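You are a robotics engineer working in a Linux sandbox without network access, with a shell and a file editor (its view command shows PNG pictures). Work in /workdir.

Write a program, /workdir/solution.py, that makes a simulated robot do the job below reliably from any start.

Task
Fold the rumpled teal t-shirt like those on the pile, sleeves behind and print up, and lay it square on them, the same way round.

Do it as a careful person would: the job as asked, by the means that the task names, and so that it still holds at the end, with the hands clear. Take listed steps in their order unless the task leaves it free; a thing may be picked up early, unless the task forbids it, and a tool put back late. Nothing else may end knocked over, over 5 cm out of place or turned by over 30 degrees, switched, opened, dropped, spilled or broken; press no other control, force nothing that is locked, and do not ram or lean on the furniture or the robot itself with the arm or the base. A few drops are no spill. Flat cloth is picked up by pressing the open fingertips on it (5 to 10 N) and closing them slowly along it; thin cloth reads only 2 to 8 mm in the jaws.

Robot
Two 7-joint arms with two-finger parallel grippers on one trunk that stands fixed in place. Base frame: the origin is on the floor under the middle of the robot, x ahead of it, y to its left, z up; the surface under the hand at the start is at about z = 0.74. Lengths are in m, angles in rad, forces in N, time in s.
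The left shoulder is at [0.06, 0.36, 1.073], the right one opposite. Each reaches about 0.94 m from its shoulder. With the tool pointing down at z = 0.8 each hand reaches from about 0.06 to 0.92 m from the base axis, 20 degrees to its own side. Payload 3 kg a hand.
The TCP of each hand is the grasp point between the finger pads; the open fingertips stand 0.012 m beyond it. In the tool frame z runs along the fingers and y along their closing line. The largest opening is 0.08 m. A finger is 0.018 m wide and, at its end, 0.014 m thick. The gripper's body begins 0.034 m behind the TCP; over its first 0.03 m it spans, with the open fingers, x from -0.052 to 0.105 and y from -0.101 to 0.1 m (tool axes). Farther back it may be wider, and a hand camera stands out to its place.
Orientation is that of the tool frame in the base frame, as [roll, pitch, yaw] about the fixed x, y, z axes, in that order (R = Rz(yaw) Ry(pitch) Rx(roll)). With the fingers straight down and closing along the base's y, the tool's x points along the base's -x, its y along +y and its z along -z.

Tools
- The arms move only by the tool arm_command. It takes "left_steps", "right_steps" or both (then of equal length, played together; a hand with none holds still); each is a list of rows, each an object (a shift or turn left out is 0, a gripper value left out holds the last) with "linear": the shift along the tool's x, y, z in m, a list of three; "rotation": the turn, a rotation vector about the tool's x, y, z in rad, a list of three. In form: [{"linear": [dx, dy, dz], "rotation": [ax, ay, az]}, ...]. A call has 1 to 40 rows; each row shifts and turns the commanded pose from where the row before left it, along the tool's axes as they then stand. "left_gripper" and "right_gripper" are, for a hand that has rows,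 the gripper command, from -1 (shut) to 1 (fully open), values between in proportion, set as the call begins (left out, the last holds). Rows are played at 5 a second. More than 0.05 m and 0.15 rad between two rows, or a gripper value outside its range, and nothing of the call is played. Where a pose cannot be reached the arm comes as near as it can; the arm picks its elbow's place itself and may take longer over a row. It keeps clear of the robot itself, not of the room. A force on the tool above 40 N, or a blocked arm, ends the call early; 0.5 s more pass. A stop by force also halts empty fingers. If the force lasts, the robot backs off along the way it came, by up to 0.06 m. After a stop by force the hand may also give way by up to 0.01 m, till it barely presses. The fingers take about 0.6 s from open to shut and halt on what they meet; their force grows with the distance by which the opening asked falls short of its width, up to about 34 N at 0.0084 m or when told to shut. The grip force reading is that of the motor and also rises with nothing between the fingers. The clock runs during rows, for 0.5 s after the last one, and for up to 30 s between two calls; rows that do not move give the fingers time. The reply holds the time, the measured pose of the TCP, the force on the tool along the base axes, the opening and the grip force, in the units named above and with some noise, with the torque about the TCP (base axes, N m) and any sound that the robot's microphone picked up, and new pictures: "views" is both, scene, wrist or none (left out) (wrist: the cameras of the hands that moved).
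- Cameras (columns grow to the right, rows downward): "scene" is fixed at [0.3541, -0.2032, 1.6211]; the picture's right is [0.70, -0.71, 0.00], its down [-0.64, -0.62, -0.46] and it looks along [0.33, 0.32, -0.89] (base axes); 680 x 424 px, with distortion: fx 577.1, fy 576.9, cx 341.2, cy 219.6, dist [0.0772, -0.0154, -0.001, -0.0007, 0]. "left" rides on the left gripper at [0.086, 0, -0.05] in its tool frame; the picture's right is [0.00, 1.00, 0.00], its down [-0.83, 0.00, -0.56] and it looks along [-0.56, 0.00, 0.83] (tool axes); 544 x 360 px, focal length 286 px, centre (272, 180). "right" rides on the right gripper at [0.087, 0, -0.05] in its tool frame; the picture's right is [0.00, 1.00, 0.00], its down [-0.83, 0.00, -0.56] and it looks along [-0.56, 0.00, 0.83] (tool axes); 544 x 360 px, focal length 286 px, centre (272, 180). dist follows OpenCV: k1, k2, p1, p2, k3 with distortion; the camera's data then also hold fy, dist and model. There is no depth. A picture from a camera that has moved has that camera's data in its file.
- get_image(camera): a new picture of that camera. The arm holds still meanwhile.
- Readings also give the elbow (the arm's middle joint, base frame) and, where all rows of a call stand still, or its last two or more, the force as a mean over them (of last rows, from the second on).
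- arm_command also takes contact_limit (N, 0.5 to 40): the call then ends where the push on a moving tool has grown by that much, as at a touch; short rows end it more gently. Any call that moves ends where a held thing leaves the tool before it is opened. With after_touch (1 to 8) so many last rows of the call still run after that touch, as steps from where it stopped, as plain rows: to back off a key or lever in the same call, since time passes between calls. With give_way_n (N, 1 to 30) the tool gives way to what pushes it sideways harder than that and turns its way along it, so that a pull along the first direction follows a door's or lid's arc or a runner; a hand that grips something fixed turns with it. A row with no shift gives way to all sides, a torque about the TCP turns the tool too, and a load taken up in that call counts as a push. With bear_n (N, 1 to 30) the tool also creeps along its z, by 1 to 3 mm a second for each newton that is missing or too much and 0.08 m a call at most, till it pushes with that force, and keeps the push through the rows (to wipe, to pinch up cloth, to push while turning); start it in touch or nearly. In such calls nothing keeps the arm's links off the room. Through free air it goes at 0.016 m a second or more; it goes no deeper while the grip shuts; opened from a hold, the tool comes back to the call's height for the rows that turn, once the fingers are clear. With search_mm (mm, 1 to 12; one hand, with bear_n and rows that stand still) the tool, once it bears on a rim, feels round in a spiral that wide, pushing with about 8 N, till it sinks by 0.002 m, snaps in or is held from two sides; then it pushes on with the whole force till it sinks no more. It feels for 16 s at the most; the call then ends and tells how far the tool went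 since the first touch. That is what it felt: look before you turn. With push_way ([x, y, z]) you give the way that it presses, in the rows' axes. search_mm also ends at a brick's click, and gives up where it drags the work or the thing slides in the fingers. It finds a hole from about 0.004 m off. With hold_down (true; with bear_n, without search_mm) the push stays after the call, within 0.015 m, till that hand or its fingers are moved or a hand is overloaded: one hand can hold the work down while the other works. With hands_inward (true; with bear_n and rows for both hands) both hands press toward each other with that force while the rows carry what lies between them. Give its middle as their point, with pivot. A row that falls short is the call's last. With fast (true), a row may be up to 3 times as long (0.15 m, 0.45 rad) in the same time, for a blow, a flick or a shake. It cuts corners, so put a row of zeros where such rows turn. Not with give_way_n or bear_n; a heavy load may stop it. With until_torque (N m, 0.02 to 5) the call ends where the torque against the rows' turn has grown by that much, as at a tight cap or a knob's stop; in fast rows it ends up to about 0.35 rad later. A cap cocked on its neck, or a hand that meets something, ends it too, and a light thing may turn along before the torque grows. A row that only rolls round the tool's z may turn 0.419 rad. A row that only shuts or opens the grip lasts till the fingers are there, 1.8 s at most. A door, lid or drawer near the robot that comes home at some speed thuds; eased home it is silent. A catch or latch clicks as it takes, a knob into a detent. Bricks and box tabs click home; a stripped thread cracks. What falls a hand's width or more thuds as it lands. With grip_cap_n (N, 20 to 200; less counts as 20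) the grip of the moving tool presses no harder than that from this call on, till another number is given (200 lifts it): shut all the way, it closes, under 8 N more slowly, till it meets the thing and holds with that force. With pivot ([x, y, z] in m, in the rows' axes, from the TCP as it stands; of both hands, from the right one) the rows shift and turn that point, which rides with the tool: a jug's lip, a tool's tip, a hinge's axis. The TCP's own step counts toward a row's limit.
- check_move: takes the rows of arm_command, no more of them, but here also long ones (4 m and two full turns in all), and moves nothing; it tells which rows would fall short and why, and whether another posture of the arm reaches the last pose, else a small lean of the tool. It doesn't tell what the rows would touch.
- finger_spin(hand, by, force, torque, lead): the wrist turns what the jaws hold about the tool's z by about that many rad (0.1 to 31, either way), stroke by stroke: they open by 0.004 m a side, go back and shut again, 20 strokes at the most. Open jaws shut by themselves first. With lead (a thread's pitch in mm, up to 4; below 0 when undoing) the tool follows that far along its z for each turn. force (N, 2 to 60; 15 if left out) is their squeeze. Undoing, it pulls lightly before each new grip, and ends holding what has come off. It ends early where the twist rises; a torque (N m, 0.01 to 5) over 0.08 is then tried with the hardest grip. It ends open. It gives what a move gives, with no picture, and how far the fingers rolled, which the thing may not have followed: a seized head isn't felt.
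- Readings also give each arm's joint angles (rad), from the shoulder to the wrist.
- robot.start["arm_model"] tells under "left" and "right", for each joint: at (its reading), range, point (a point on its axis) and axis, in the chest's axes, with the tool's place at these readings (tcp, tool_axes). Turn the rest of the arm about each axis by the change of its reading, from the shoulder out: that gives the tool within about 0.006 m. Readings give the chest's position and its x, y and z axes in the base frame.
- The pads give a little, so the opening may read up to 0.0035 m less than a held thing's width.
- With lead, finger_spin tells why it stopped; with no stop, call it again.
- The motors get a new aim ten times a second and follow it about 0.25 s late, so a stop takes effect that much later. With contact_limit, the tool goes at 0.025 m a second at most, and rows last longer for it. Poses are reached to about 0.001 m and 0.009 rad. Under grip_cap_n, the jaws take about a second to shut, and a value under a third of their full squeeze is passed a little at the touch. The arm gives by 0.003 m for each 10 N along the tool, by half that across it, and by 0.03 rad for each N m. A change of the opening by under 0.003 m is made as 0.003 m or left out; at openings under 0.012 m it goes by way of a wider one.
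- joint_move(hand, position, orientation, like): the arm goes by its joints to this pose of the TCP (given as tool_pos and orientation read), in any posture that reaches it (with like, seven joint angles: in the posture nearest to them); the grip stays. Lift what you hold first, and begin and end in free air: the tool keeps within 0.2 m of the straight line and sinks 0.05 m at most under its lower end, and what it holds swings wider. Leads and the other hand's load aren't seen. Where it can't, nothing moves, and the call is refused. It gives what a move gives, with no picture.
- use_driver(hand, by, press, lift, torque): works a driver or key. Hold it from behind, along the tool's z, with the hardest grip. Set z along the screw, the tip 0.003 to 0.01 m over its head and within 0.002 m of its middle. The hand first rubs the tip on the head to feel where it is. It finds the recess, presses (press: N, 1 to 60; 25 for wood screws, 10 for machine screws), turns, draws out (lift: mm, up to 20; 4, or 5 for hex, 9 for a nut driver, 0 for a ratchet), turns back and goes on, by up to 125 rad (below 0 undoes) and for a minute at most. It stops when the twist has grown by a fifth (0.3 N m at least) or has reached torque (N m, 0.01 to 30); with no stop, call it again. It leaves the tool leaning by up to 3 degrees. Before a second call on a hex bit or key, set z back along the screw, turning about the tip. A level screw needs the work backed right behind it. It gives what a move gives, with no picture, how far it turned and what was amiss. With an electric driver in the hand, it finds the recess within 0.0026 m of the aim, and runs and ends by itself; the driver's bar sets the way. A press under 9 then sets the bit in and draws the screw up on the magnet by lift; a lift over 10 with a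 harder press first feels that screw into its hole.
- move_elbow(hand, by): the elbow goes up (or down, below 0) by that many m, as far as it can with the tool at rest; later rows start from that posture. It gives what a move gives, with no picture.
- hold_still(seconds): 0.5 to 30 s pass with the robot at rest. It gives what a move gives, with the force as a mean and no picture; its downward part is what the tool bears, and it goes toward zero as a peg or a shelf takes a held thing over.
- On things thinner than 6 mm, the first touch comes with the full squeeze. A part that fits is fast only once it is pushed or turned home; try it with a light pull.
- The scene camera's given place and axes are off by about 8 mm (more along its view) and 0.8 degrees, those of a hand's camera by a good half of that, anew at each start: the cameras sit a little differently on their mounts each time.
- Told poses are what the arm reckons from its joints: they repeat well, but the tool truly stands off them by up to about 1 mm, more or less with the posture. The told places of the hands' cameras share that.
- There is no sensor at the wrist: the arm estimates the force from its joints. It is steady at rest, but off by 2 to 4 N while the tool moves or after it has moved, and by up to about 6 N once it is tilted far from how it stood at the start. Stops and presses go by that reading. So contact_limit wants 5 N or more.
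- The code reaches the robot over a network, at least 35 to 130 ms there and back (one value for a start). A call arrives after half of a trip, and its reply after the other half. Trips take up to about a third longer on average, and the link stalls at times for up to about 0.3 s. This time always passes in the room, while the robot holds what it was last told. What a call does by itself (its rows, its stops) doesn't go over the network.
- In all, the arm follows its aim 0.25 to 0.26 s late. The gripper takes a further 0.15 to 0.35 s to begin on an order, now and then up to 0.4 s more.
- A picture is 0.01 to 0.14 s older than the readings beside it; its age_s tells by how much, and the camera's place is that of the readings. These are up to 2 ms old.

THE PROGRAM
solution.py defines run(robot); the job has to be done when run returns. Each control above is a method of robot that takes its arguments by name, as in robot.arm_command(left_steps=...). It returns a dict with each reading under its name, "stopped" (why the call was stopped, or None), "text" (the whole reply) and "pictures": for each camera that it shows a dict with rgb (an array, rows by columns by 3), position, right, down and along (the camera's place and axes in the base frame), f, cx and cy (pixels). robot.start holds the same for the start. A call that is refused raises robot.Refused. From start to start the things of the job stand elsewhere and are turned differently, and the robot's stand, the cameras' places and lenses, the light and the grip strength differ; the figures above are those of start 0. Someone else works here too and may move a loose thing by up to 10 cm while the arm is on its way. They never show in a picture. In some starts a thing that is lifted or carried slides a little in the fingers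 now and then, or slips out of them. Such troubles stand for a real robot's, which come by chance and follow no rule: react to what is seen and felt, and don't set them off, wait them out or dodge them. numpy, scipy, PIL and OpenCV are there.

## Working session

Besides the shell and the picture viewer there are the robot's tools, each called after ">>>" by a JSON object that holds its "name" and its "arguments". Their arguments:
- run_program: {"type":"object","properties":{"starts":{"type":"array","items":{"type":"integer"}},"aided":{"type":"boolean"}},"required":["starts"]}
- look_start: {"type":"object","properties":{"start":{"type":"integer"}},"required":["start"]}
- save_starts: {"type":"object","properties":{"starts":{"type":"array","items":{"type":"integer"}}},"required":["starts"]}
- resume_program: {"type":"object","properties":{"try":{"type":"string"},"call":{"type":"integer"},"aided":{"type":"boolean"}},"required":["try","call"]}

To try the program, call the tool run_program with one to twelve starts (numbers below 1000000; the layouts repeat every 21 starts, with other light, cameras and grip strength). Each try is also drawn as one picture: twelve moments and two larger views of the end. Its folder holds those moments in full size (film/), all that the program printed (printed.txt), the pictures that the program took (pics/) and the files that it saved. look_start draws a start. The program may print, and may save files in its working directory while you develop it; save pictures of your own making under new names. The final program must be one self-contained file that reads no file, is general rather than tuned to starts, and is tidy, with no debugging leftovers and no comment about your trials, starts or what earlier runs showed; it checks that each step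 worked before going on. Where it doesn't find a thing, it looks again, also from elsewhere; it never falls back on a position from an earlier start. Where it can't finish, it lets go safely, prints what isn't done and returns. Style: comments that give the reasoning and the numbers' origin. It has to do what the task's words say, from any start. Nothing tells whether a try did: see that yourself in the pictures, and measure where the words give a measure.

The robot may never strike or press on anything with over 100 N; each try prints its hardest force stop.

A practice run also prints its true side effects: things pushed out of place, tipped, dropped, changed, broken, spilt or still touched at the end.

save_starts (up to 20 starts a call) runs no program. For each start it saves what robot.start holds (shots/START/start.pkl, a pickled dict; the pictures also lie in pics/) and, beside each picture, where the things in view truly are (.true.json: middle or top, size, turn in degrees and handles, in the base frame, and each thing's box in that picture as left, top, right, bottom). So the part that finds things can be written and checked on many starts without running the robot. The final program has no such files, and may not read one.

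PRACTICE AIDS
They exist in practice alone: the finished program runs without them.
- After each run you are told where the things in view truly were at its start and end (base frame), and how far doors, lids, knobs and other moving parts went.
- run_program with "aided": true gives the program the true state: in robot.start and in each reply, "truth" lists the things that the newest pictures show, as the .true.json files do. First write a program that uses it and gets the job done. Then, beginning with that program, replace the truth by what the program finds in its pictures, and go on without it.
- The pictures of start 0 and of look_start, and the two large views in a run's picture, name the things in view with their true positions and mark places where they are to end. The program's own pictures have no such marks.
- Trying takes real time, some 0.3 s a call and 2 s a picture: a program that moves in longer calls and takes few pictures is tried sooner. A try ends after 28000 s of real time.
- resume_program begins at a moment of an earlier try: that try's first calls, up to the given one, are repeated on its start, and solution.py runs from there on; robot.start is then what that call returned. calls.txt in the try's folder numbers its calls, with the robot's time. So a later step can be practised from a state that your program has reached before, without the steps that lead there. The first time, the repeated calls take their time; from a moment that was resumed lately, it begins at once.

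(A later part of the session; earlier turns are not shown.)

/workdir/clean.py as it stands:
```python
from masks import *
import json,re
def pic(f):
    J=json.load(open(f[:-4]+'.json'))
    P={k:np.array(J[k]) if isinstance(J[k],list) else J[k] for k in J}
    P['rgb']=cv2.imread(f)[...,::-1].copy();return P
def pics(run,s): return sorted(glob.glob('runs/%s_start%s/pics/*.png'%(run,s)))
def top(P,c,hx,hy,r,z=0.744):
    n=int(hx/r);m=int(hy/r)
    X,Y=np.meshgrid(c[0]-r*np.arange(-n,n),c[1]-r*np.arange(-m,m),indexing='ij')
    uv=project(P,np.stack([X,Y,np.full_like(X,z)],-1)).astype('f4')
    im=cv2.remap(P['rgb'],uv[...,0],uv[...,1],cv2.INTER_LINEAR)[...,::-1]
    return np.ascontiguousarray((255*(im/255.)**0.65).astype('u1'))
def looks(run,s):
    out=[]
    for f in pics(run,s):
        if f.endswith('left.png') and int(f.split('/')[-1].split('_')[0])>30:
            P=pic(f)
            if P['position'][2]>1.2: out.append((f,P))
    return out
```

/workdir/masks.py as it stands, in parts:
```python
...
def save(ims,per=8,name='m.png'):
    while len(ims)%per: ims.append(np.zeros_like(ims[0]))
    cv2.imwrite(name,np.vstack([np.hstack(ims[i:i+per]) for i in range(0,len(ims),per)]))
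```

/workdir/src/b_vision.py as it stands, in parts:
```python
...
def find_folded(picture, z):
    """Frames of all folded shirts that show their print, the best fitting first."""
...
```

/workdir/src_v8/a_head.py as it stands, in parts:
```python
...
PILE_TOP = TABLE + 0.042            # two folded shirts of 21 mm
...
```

View /workdir/m.png

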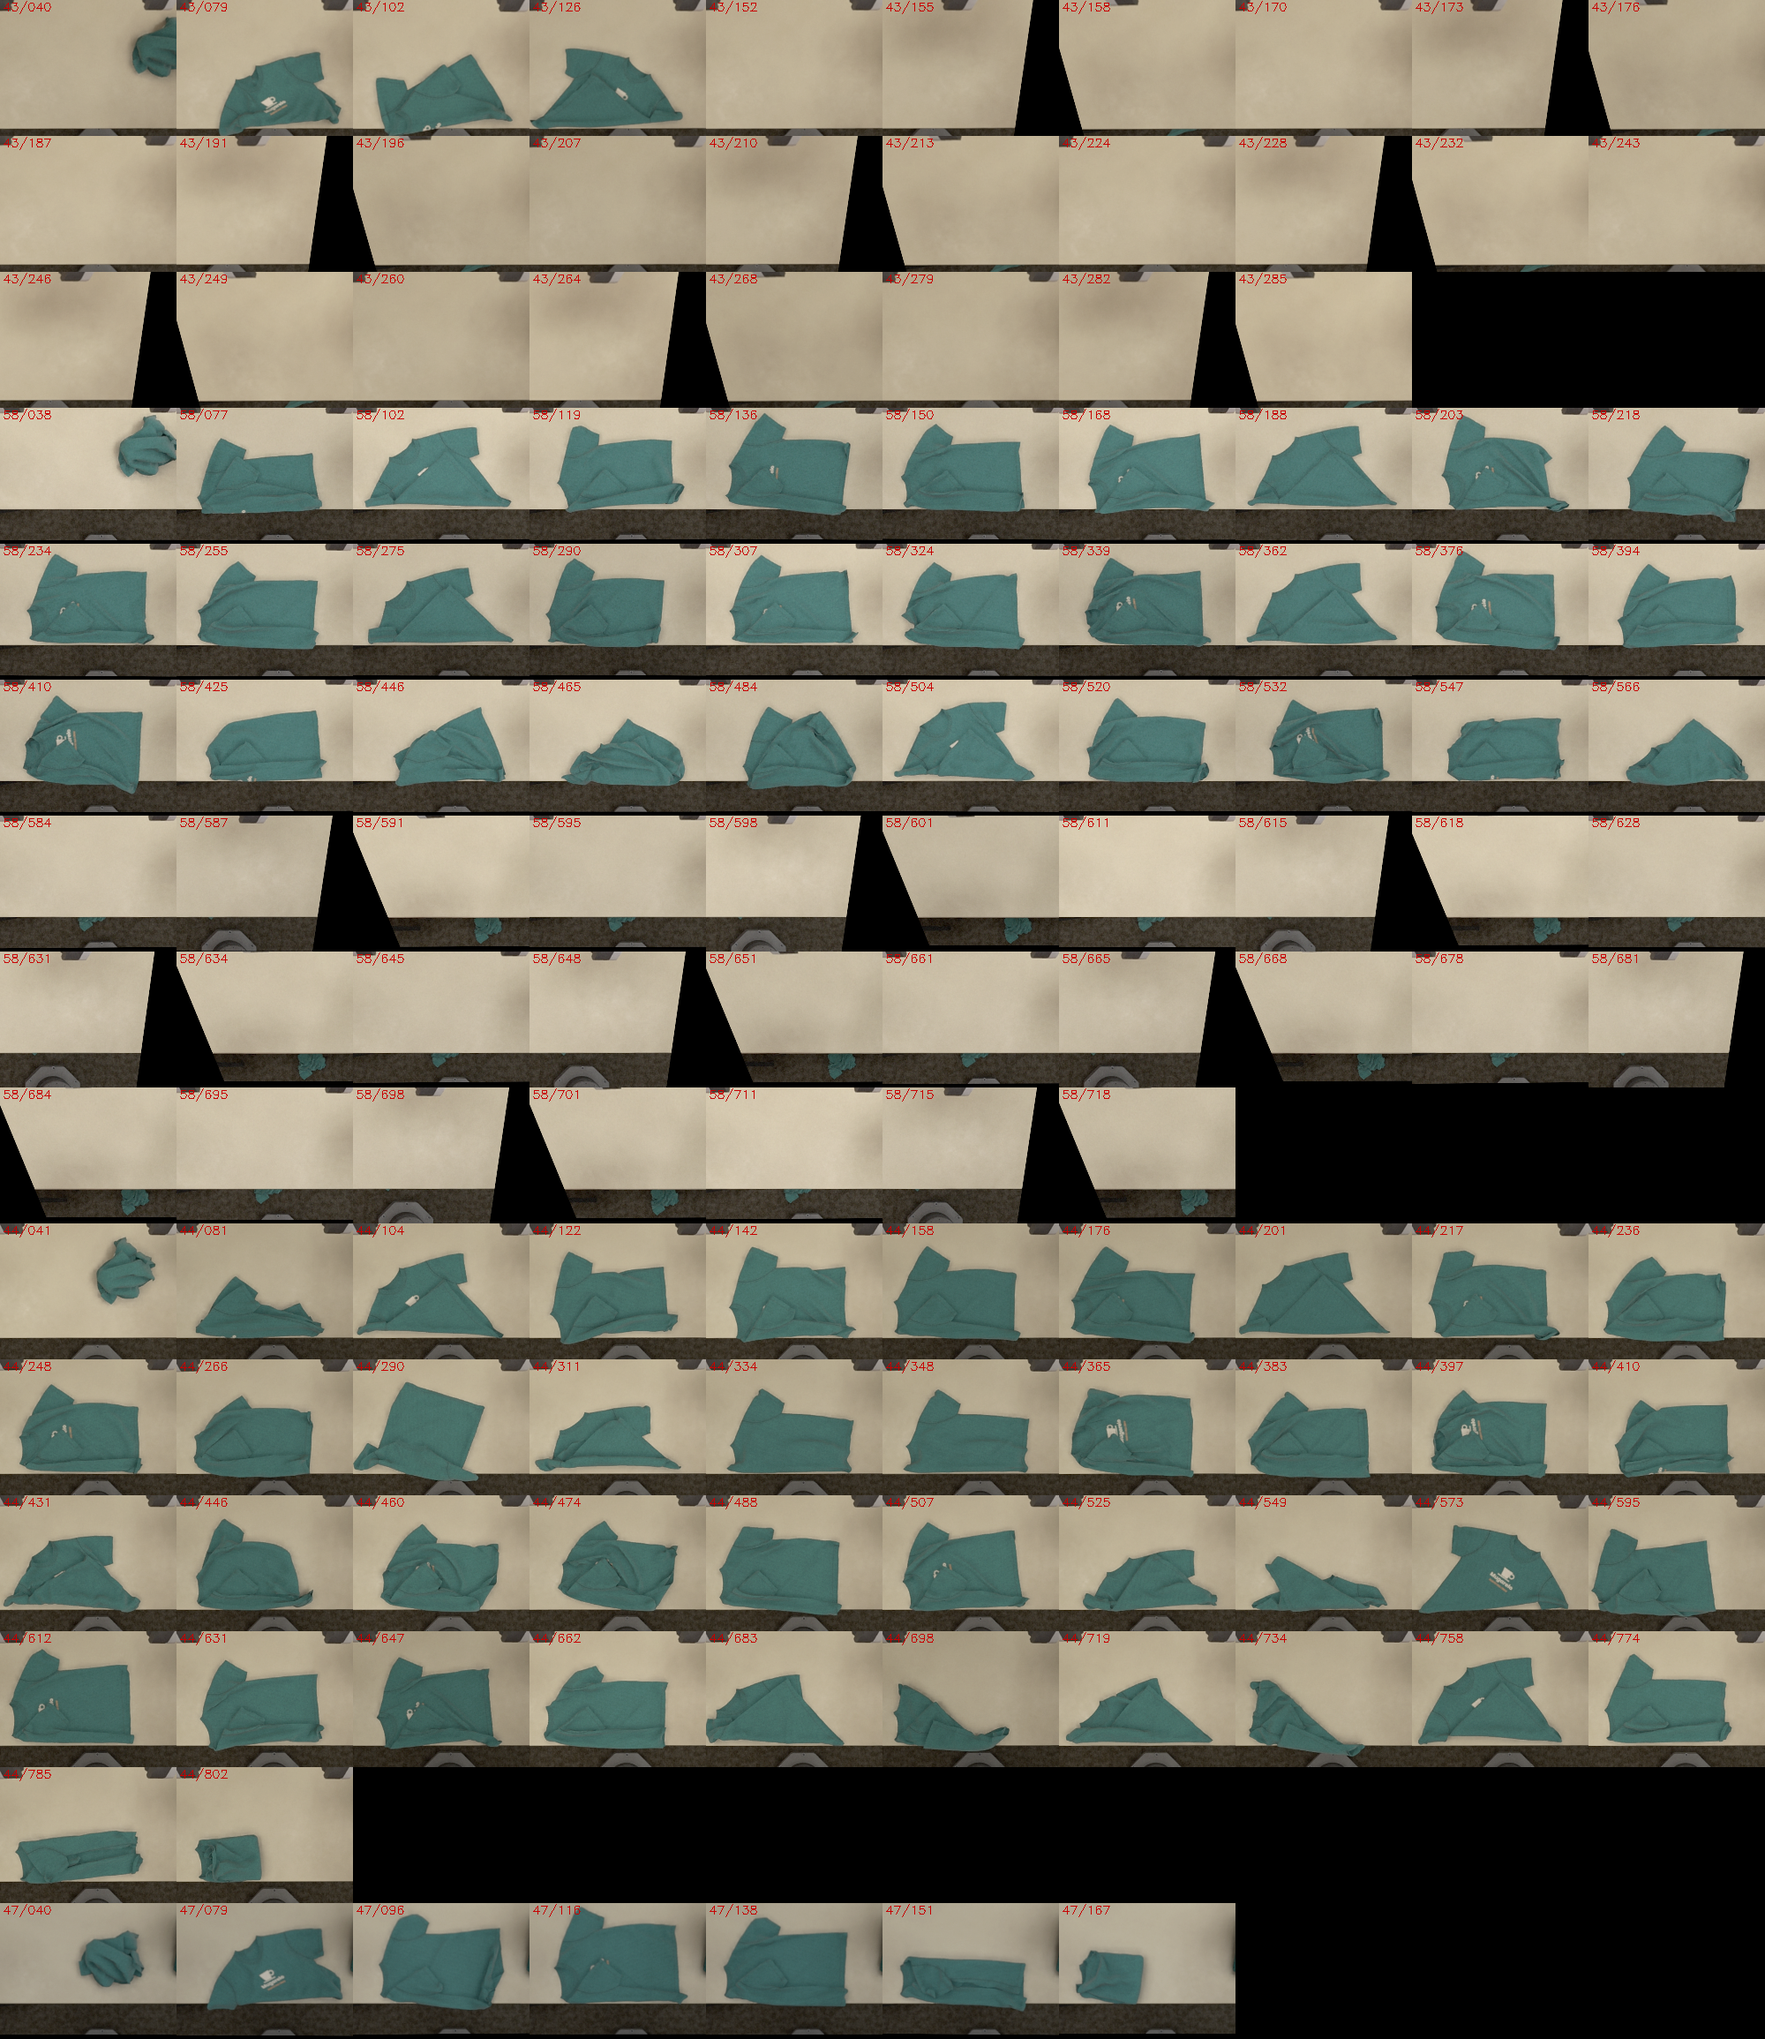

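View /workdir/m1.png

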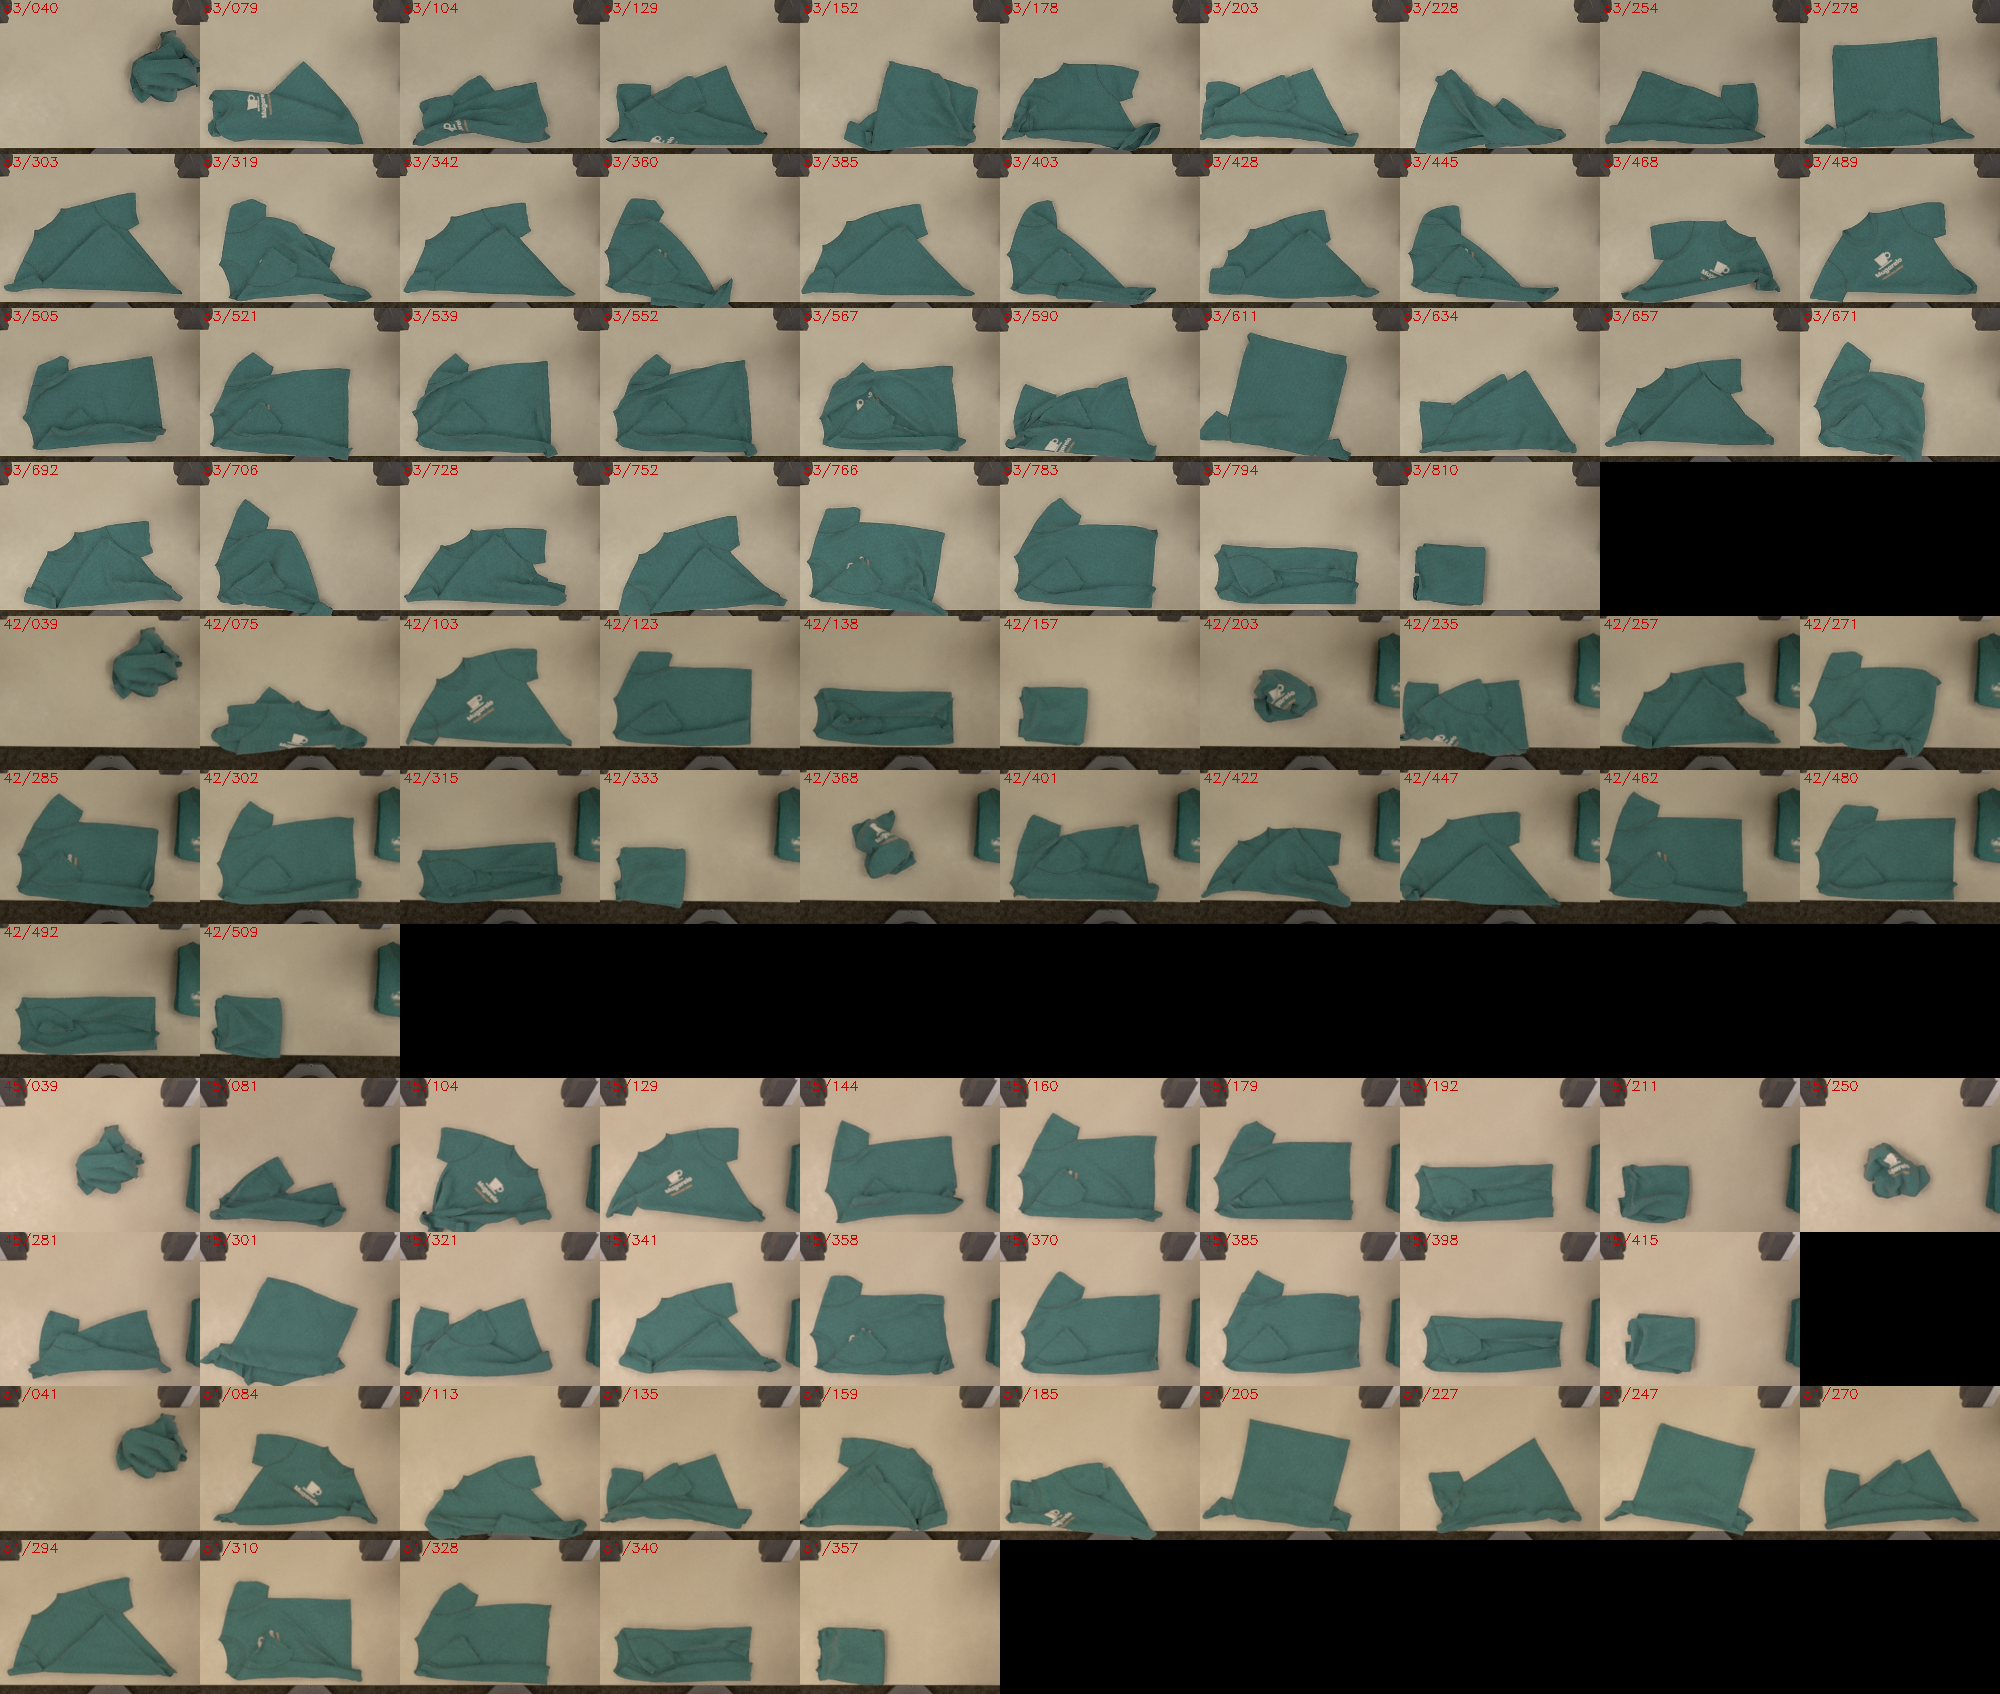

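View /workdir/m2.png

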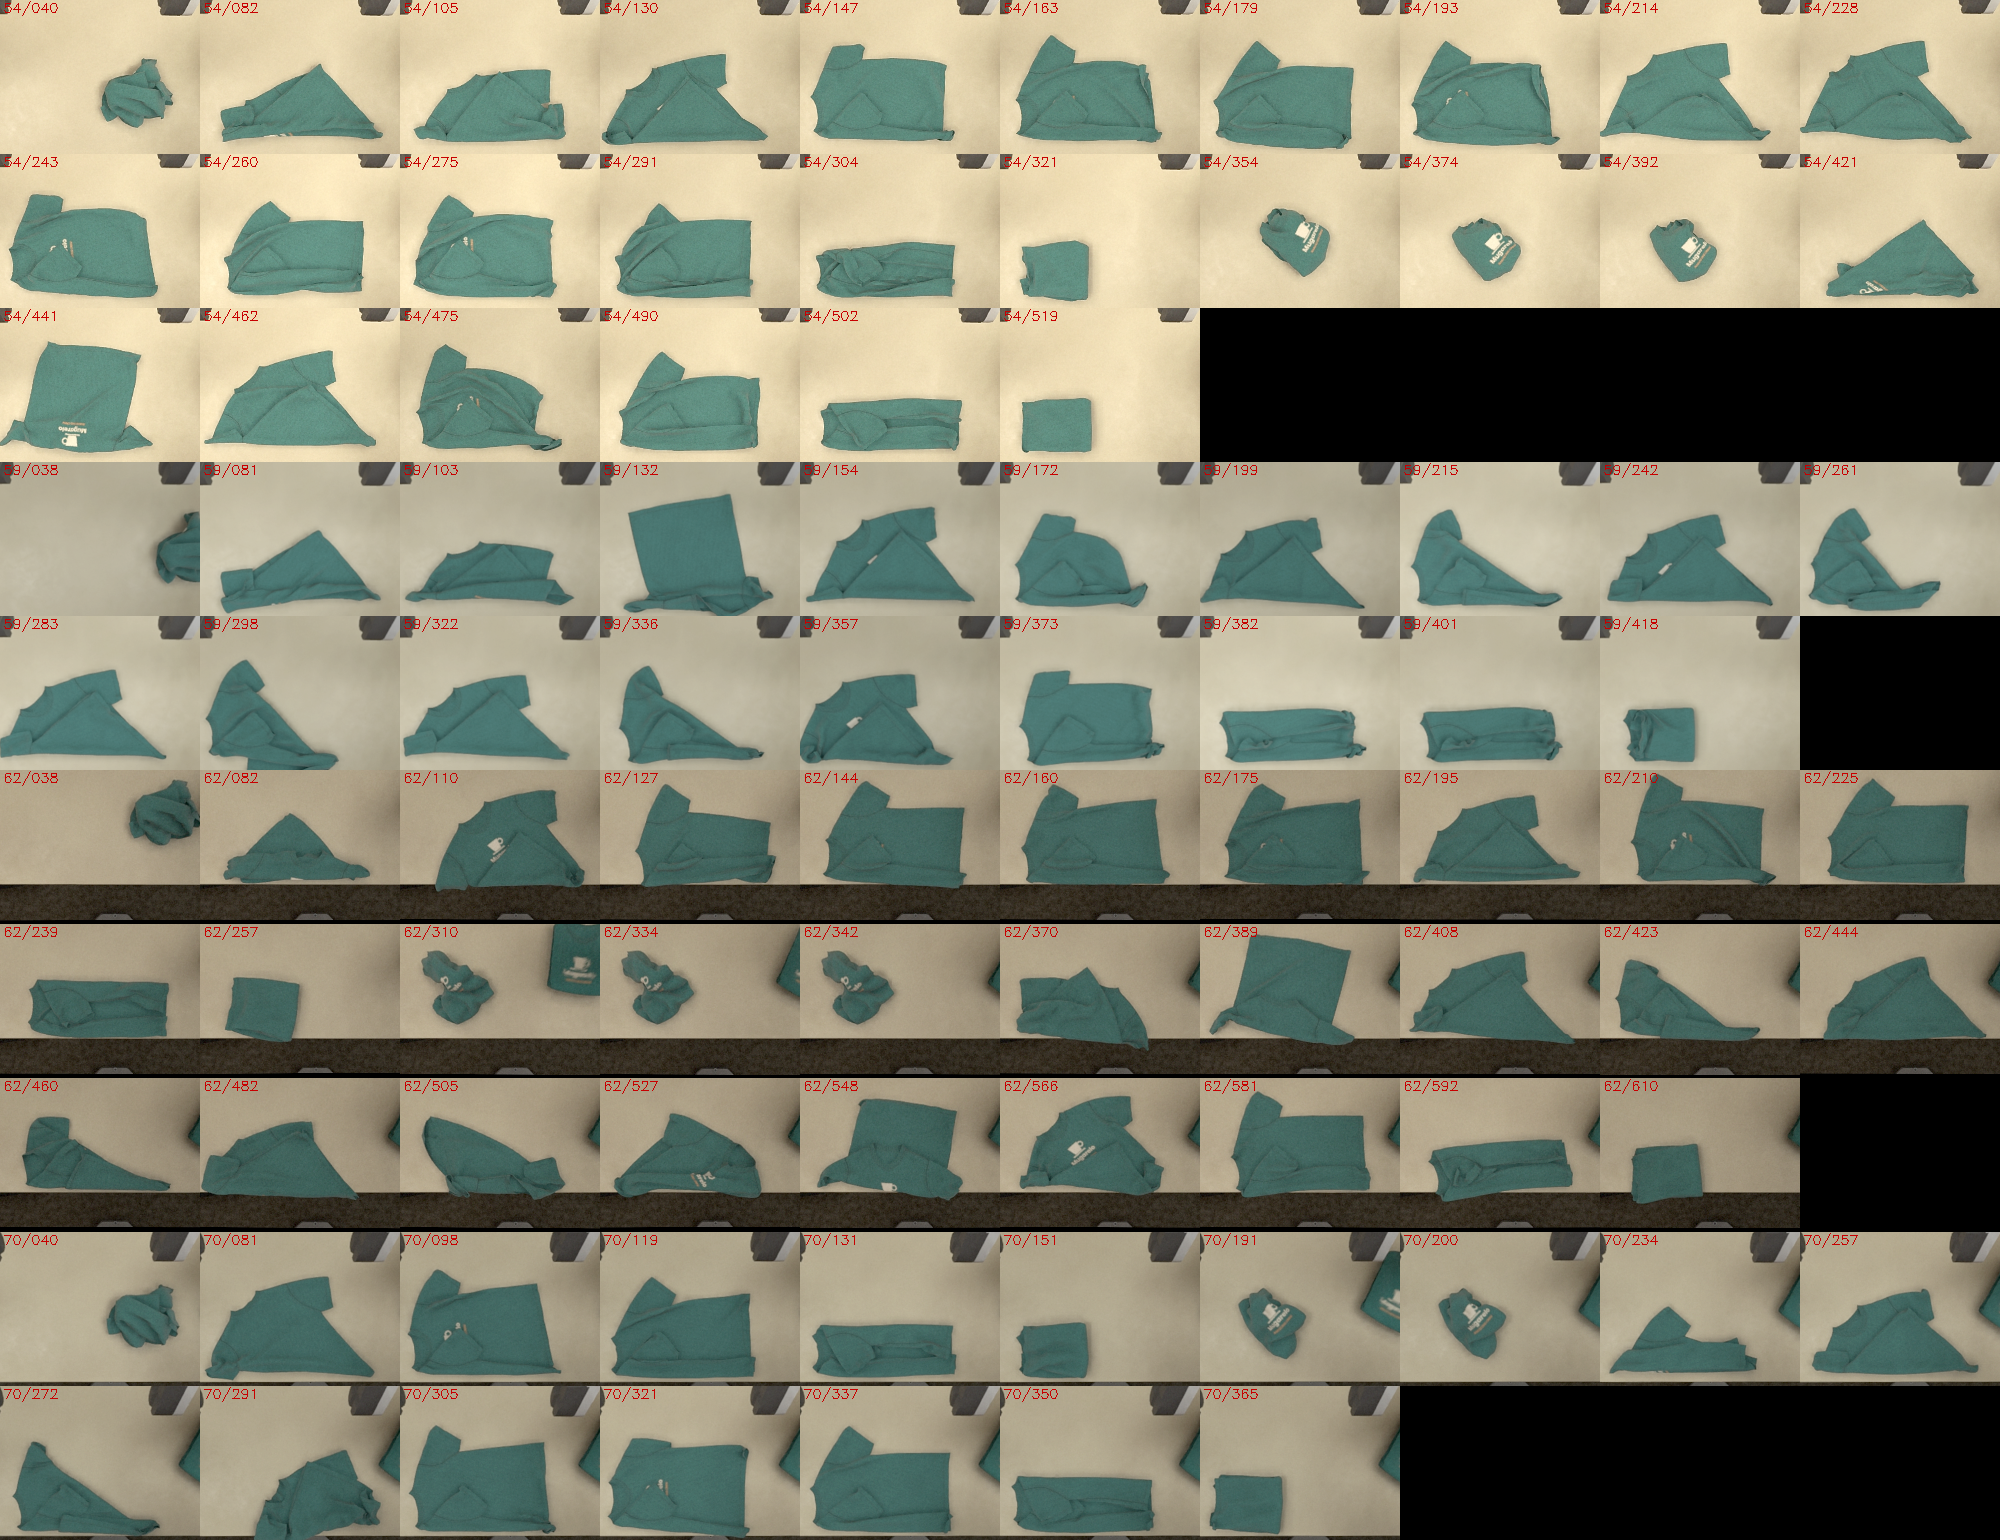

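View /workdir/m3.png

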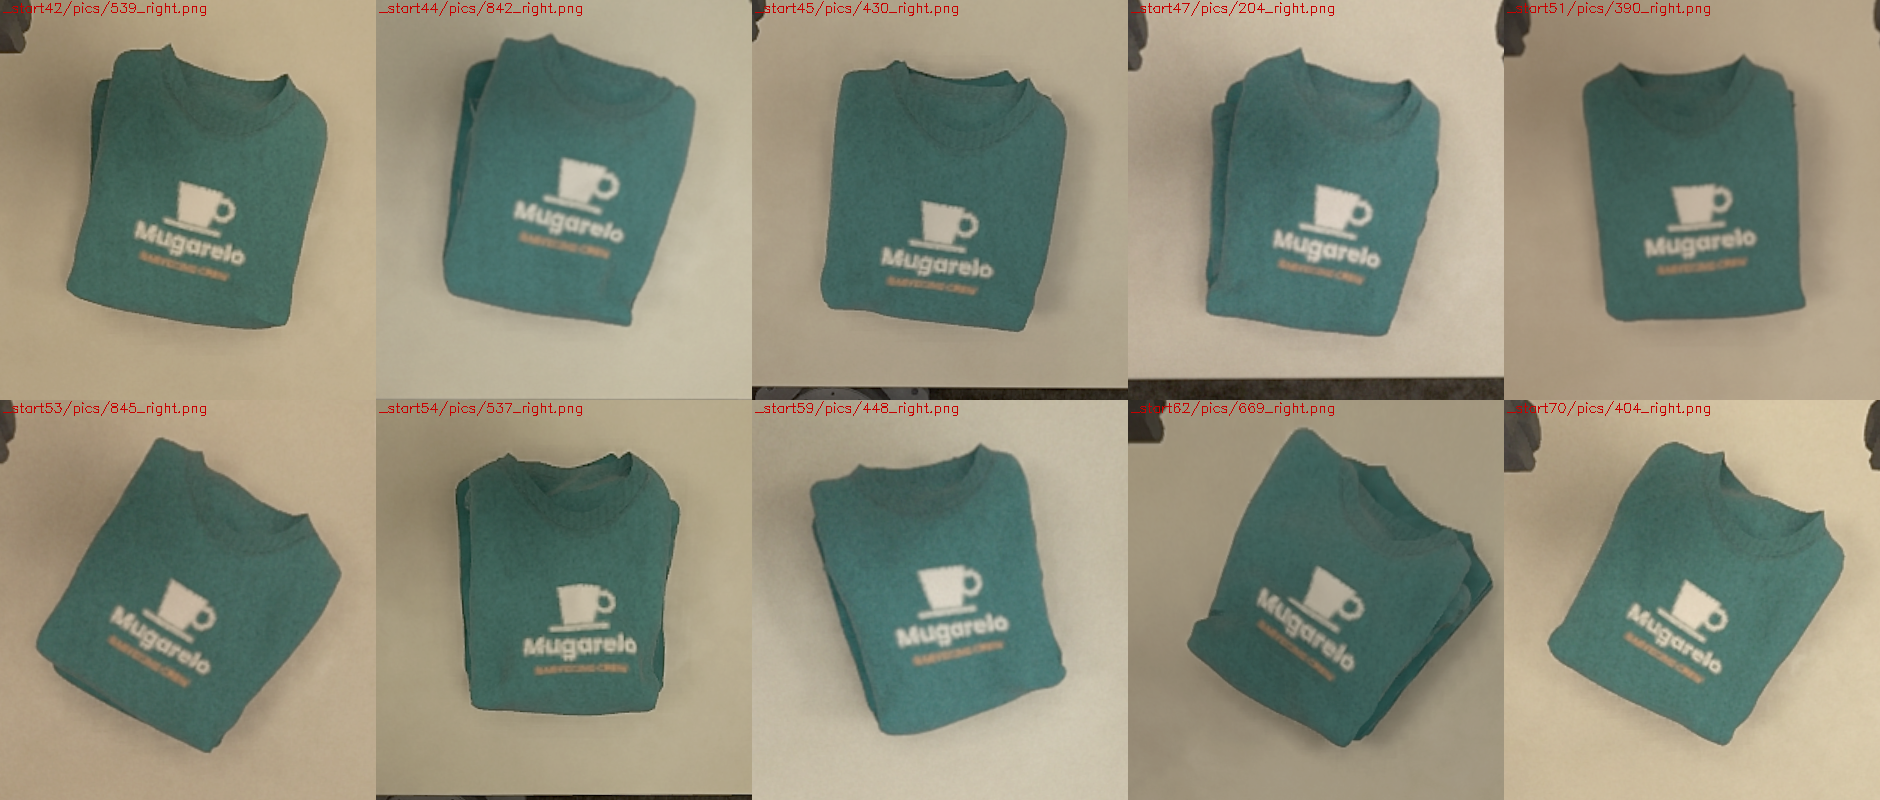

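```bash
cd /workdir; ls runs/032_start43/film runs/032_start58/film; sed -n 108,135p runs/032_start43/calls.txt | tr '\n' '|'; echo; python3 - <<'E'
import os;os.chdir('/workdir')
from clean import *
ims=[]
def add(f):
    im=cv2.resize(cv2.imread(f),(600,380));im=(255*(im/255.)**0.7).astype('u1');cv2.putText(im,f[8:],(3,12),0,0.45,(0,0,200),1);ims.append(im)
for s,a,b in((43,126,152),(58,566,584)):
    for f in pics('032',s):
        n=int(f.split('/')[-1].split('_')[0])
        if a<=n<=b and (f.endswith('left.png') or abs(pic(f)['position'][1]+0.45)>0.2): add(f)
for f in sorted(glob.glob('runs/032_start43/film/*'))[5:9]: add(f)
save(ims,3)
for f in pics('032',62):
    n=int(f.split('/')[-1].split('_')[0])
    if f.endswith('right.png') and (n>610 or 257<n<345):
        P=pic(f);r=find_folded(P,PILE_TOP-0.005);print(n,[(p.origin.round(3),round(np.degrees(p.heading))) for p in r])
E
```

```text
runs/032_start43/film:
00_0s.png
01_28s.png
02_49s.png
03_82s.png
04_113s.png
05_152s.png
06_181s.png
07_234s.png
08_300s.png
09_371s.png
10_438s.png
11_534s.png

runs/032_start58/film:
00_0s.png
01_41s.png
02_104s.png
03_159s.png
04_262s.png
05_368s.png
06_567s.png
07_781s.png
08_965s.png
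09_1130s.png
10_1392s.png
11_1609s.png
108 271.5 s arm_command|109 271.6 s get_image|110 275.7 s arm_command|111 277.9 s arm_command|112 283.7 s arm_command|113 285.7 s arm_command|114 286.9 s arm_command|115 291.5 s arm_command|116 295.5 s arm_command|117 300.0 s arm_command|118 302.8 s arm_command|119 303.8 s arm_command|120 307.4 s arm_command|121 307.5 s get_image|122 307.8 s get_image|123 310.7 s arm_command|124 310.9 s get_image|125 311.2 s get_image|126 315.4 s arm_command|127 315.5 s get_image|128 315.8 s get_image|129 319.7 s arm_command|130 322.4 s arm_command|131 323.8 s arm_command|132 325.2 s arm_command|133 327.6 s arm_command|134 328.9 s arm_command|135 330.1 s arm_command|
262 [(array([ 0.757, -0.286]), -21)]
268 [(array([ 0.74 , -0.202]), -13)]
273 [(array([ 0.722, -0.136]), -7)]
292 []
309 [(array([ 0.723, -0.136]), -6)]
315 [(array([ 0.709, -0.18 ]), -16)]
320 [(array([ 0.697, -0.224]), -25)]
326 [(array([ 0.687, -0.265]), -30)]
331 [(array([ 0.703, -0.243]), -25)]
333 [(array([ 0.705, -0.248]), -27)]
339 [(array([ 0.69 , -0.285]), -30)]
341 [(array([ 0.693, -0.289]), -32)]
616 [(array([ 0.749, -0.097]), -39)]
634 []
639 []
644 []
649 []
654 []
659 []
664 []
669 []
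```

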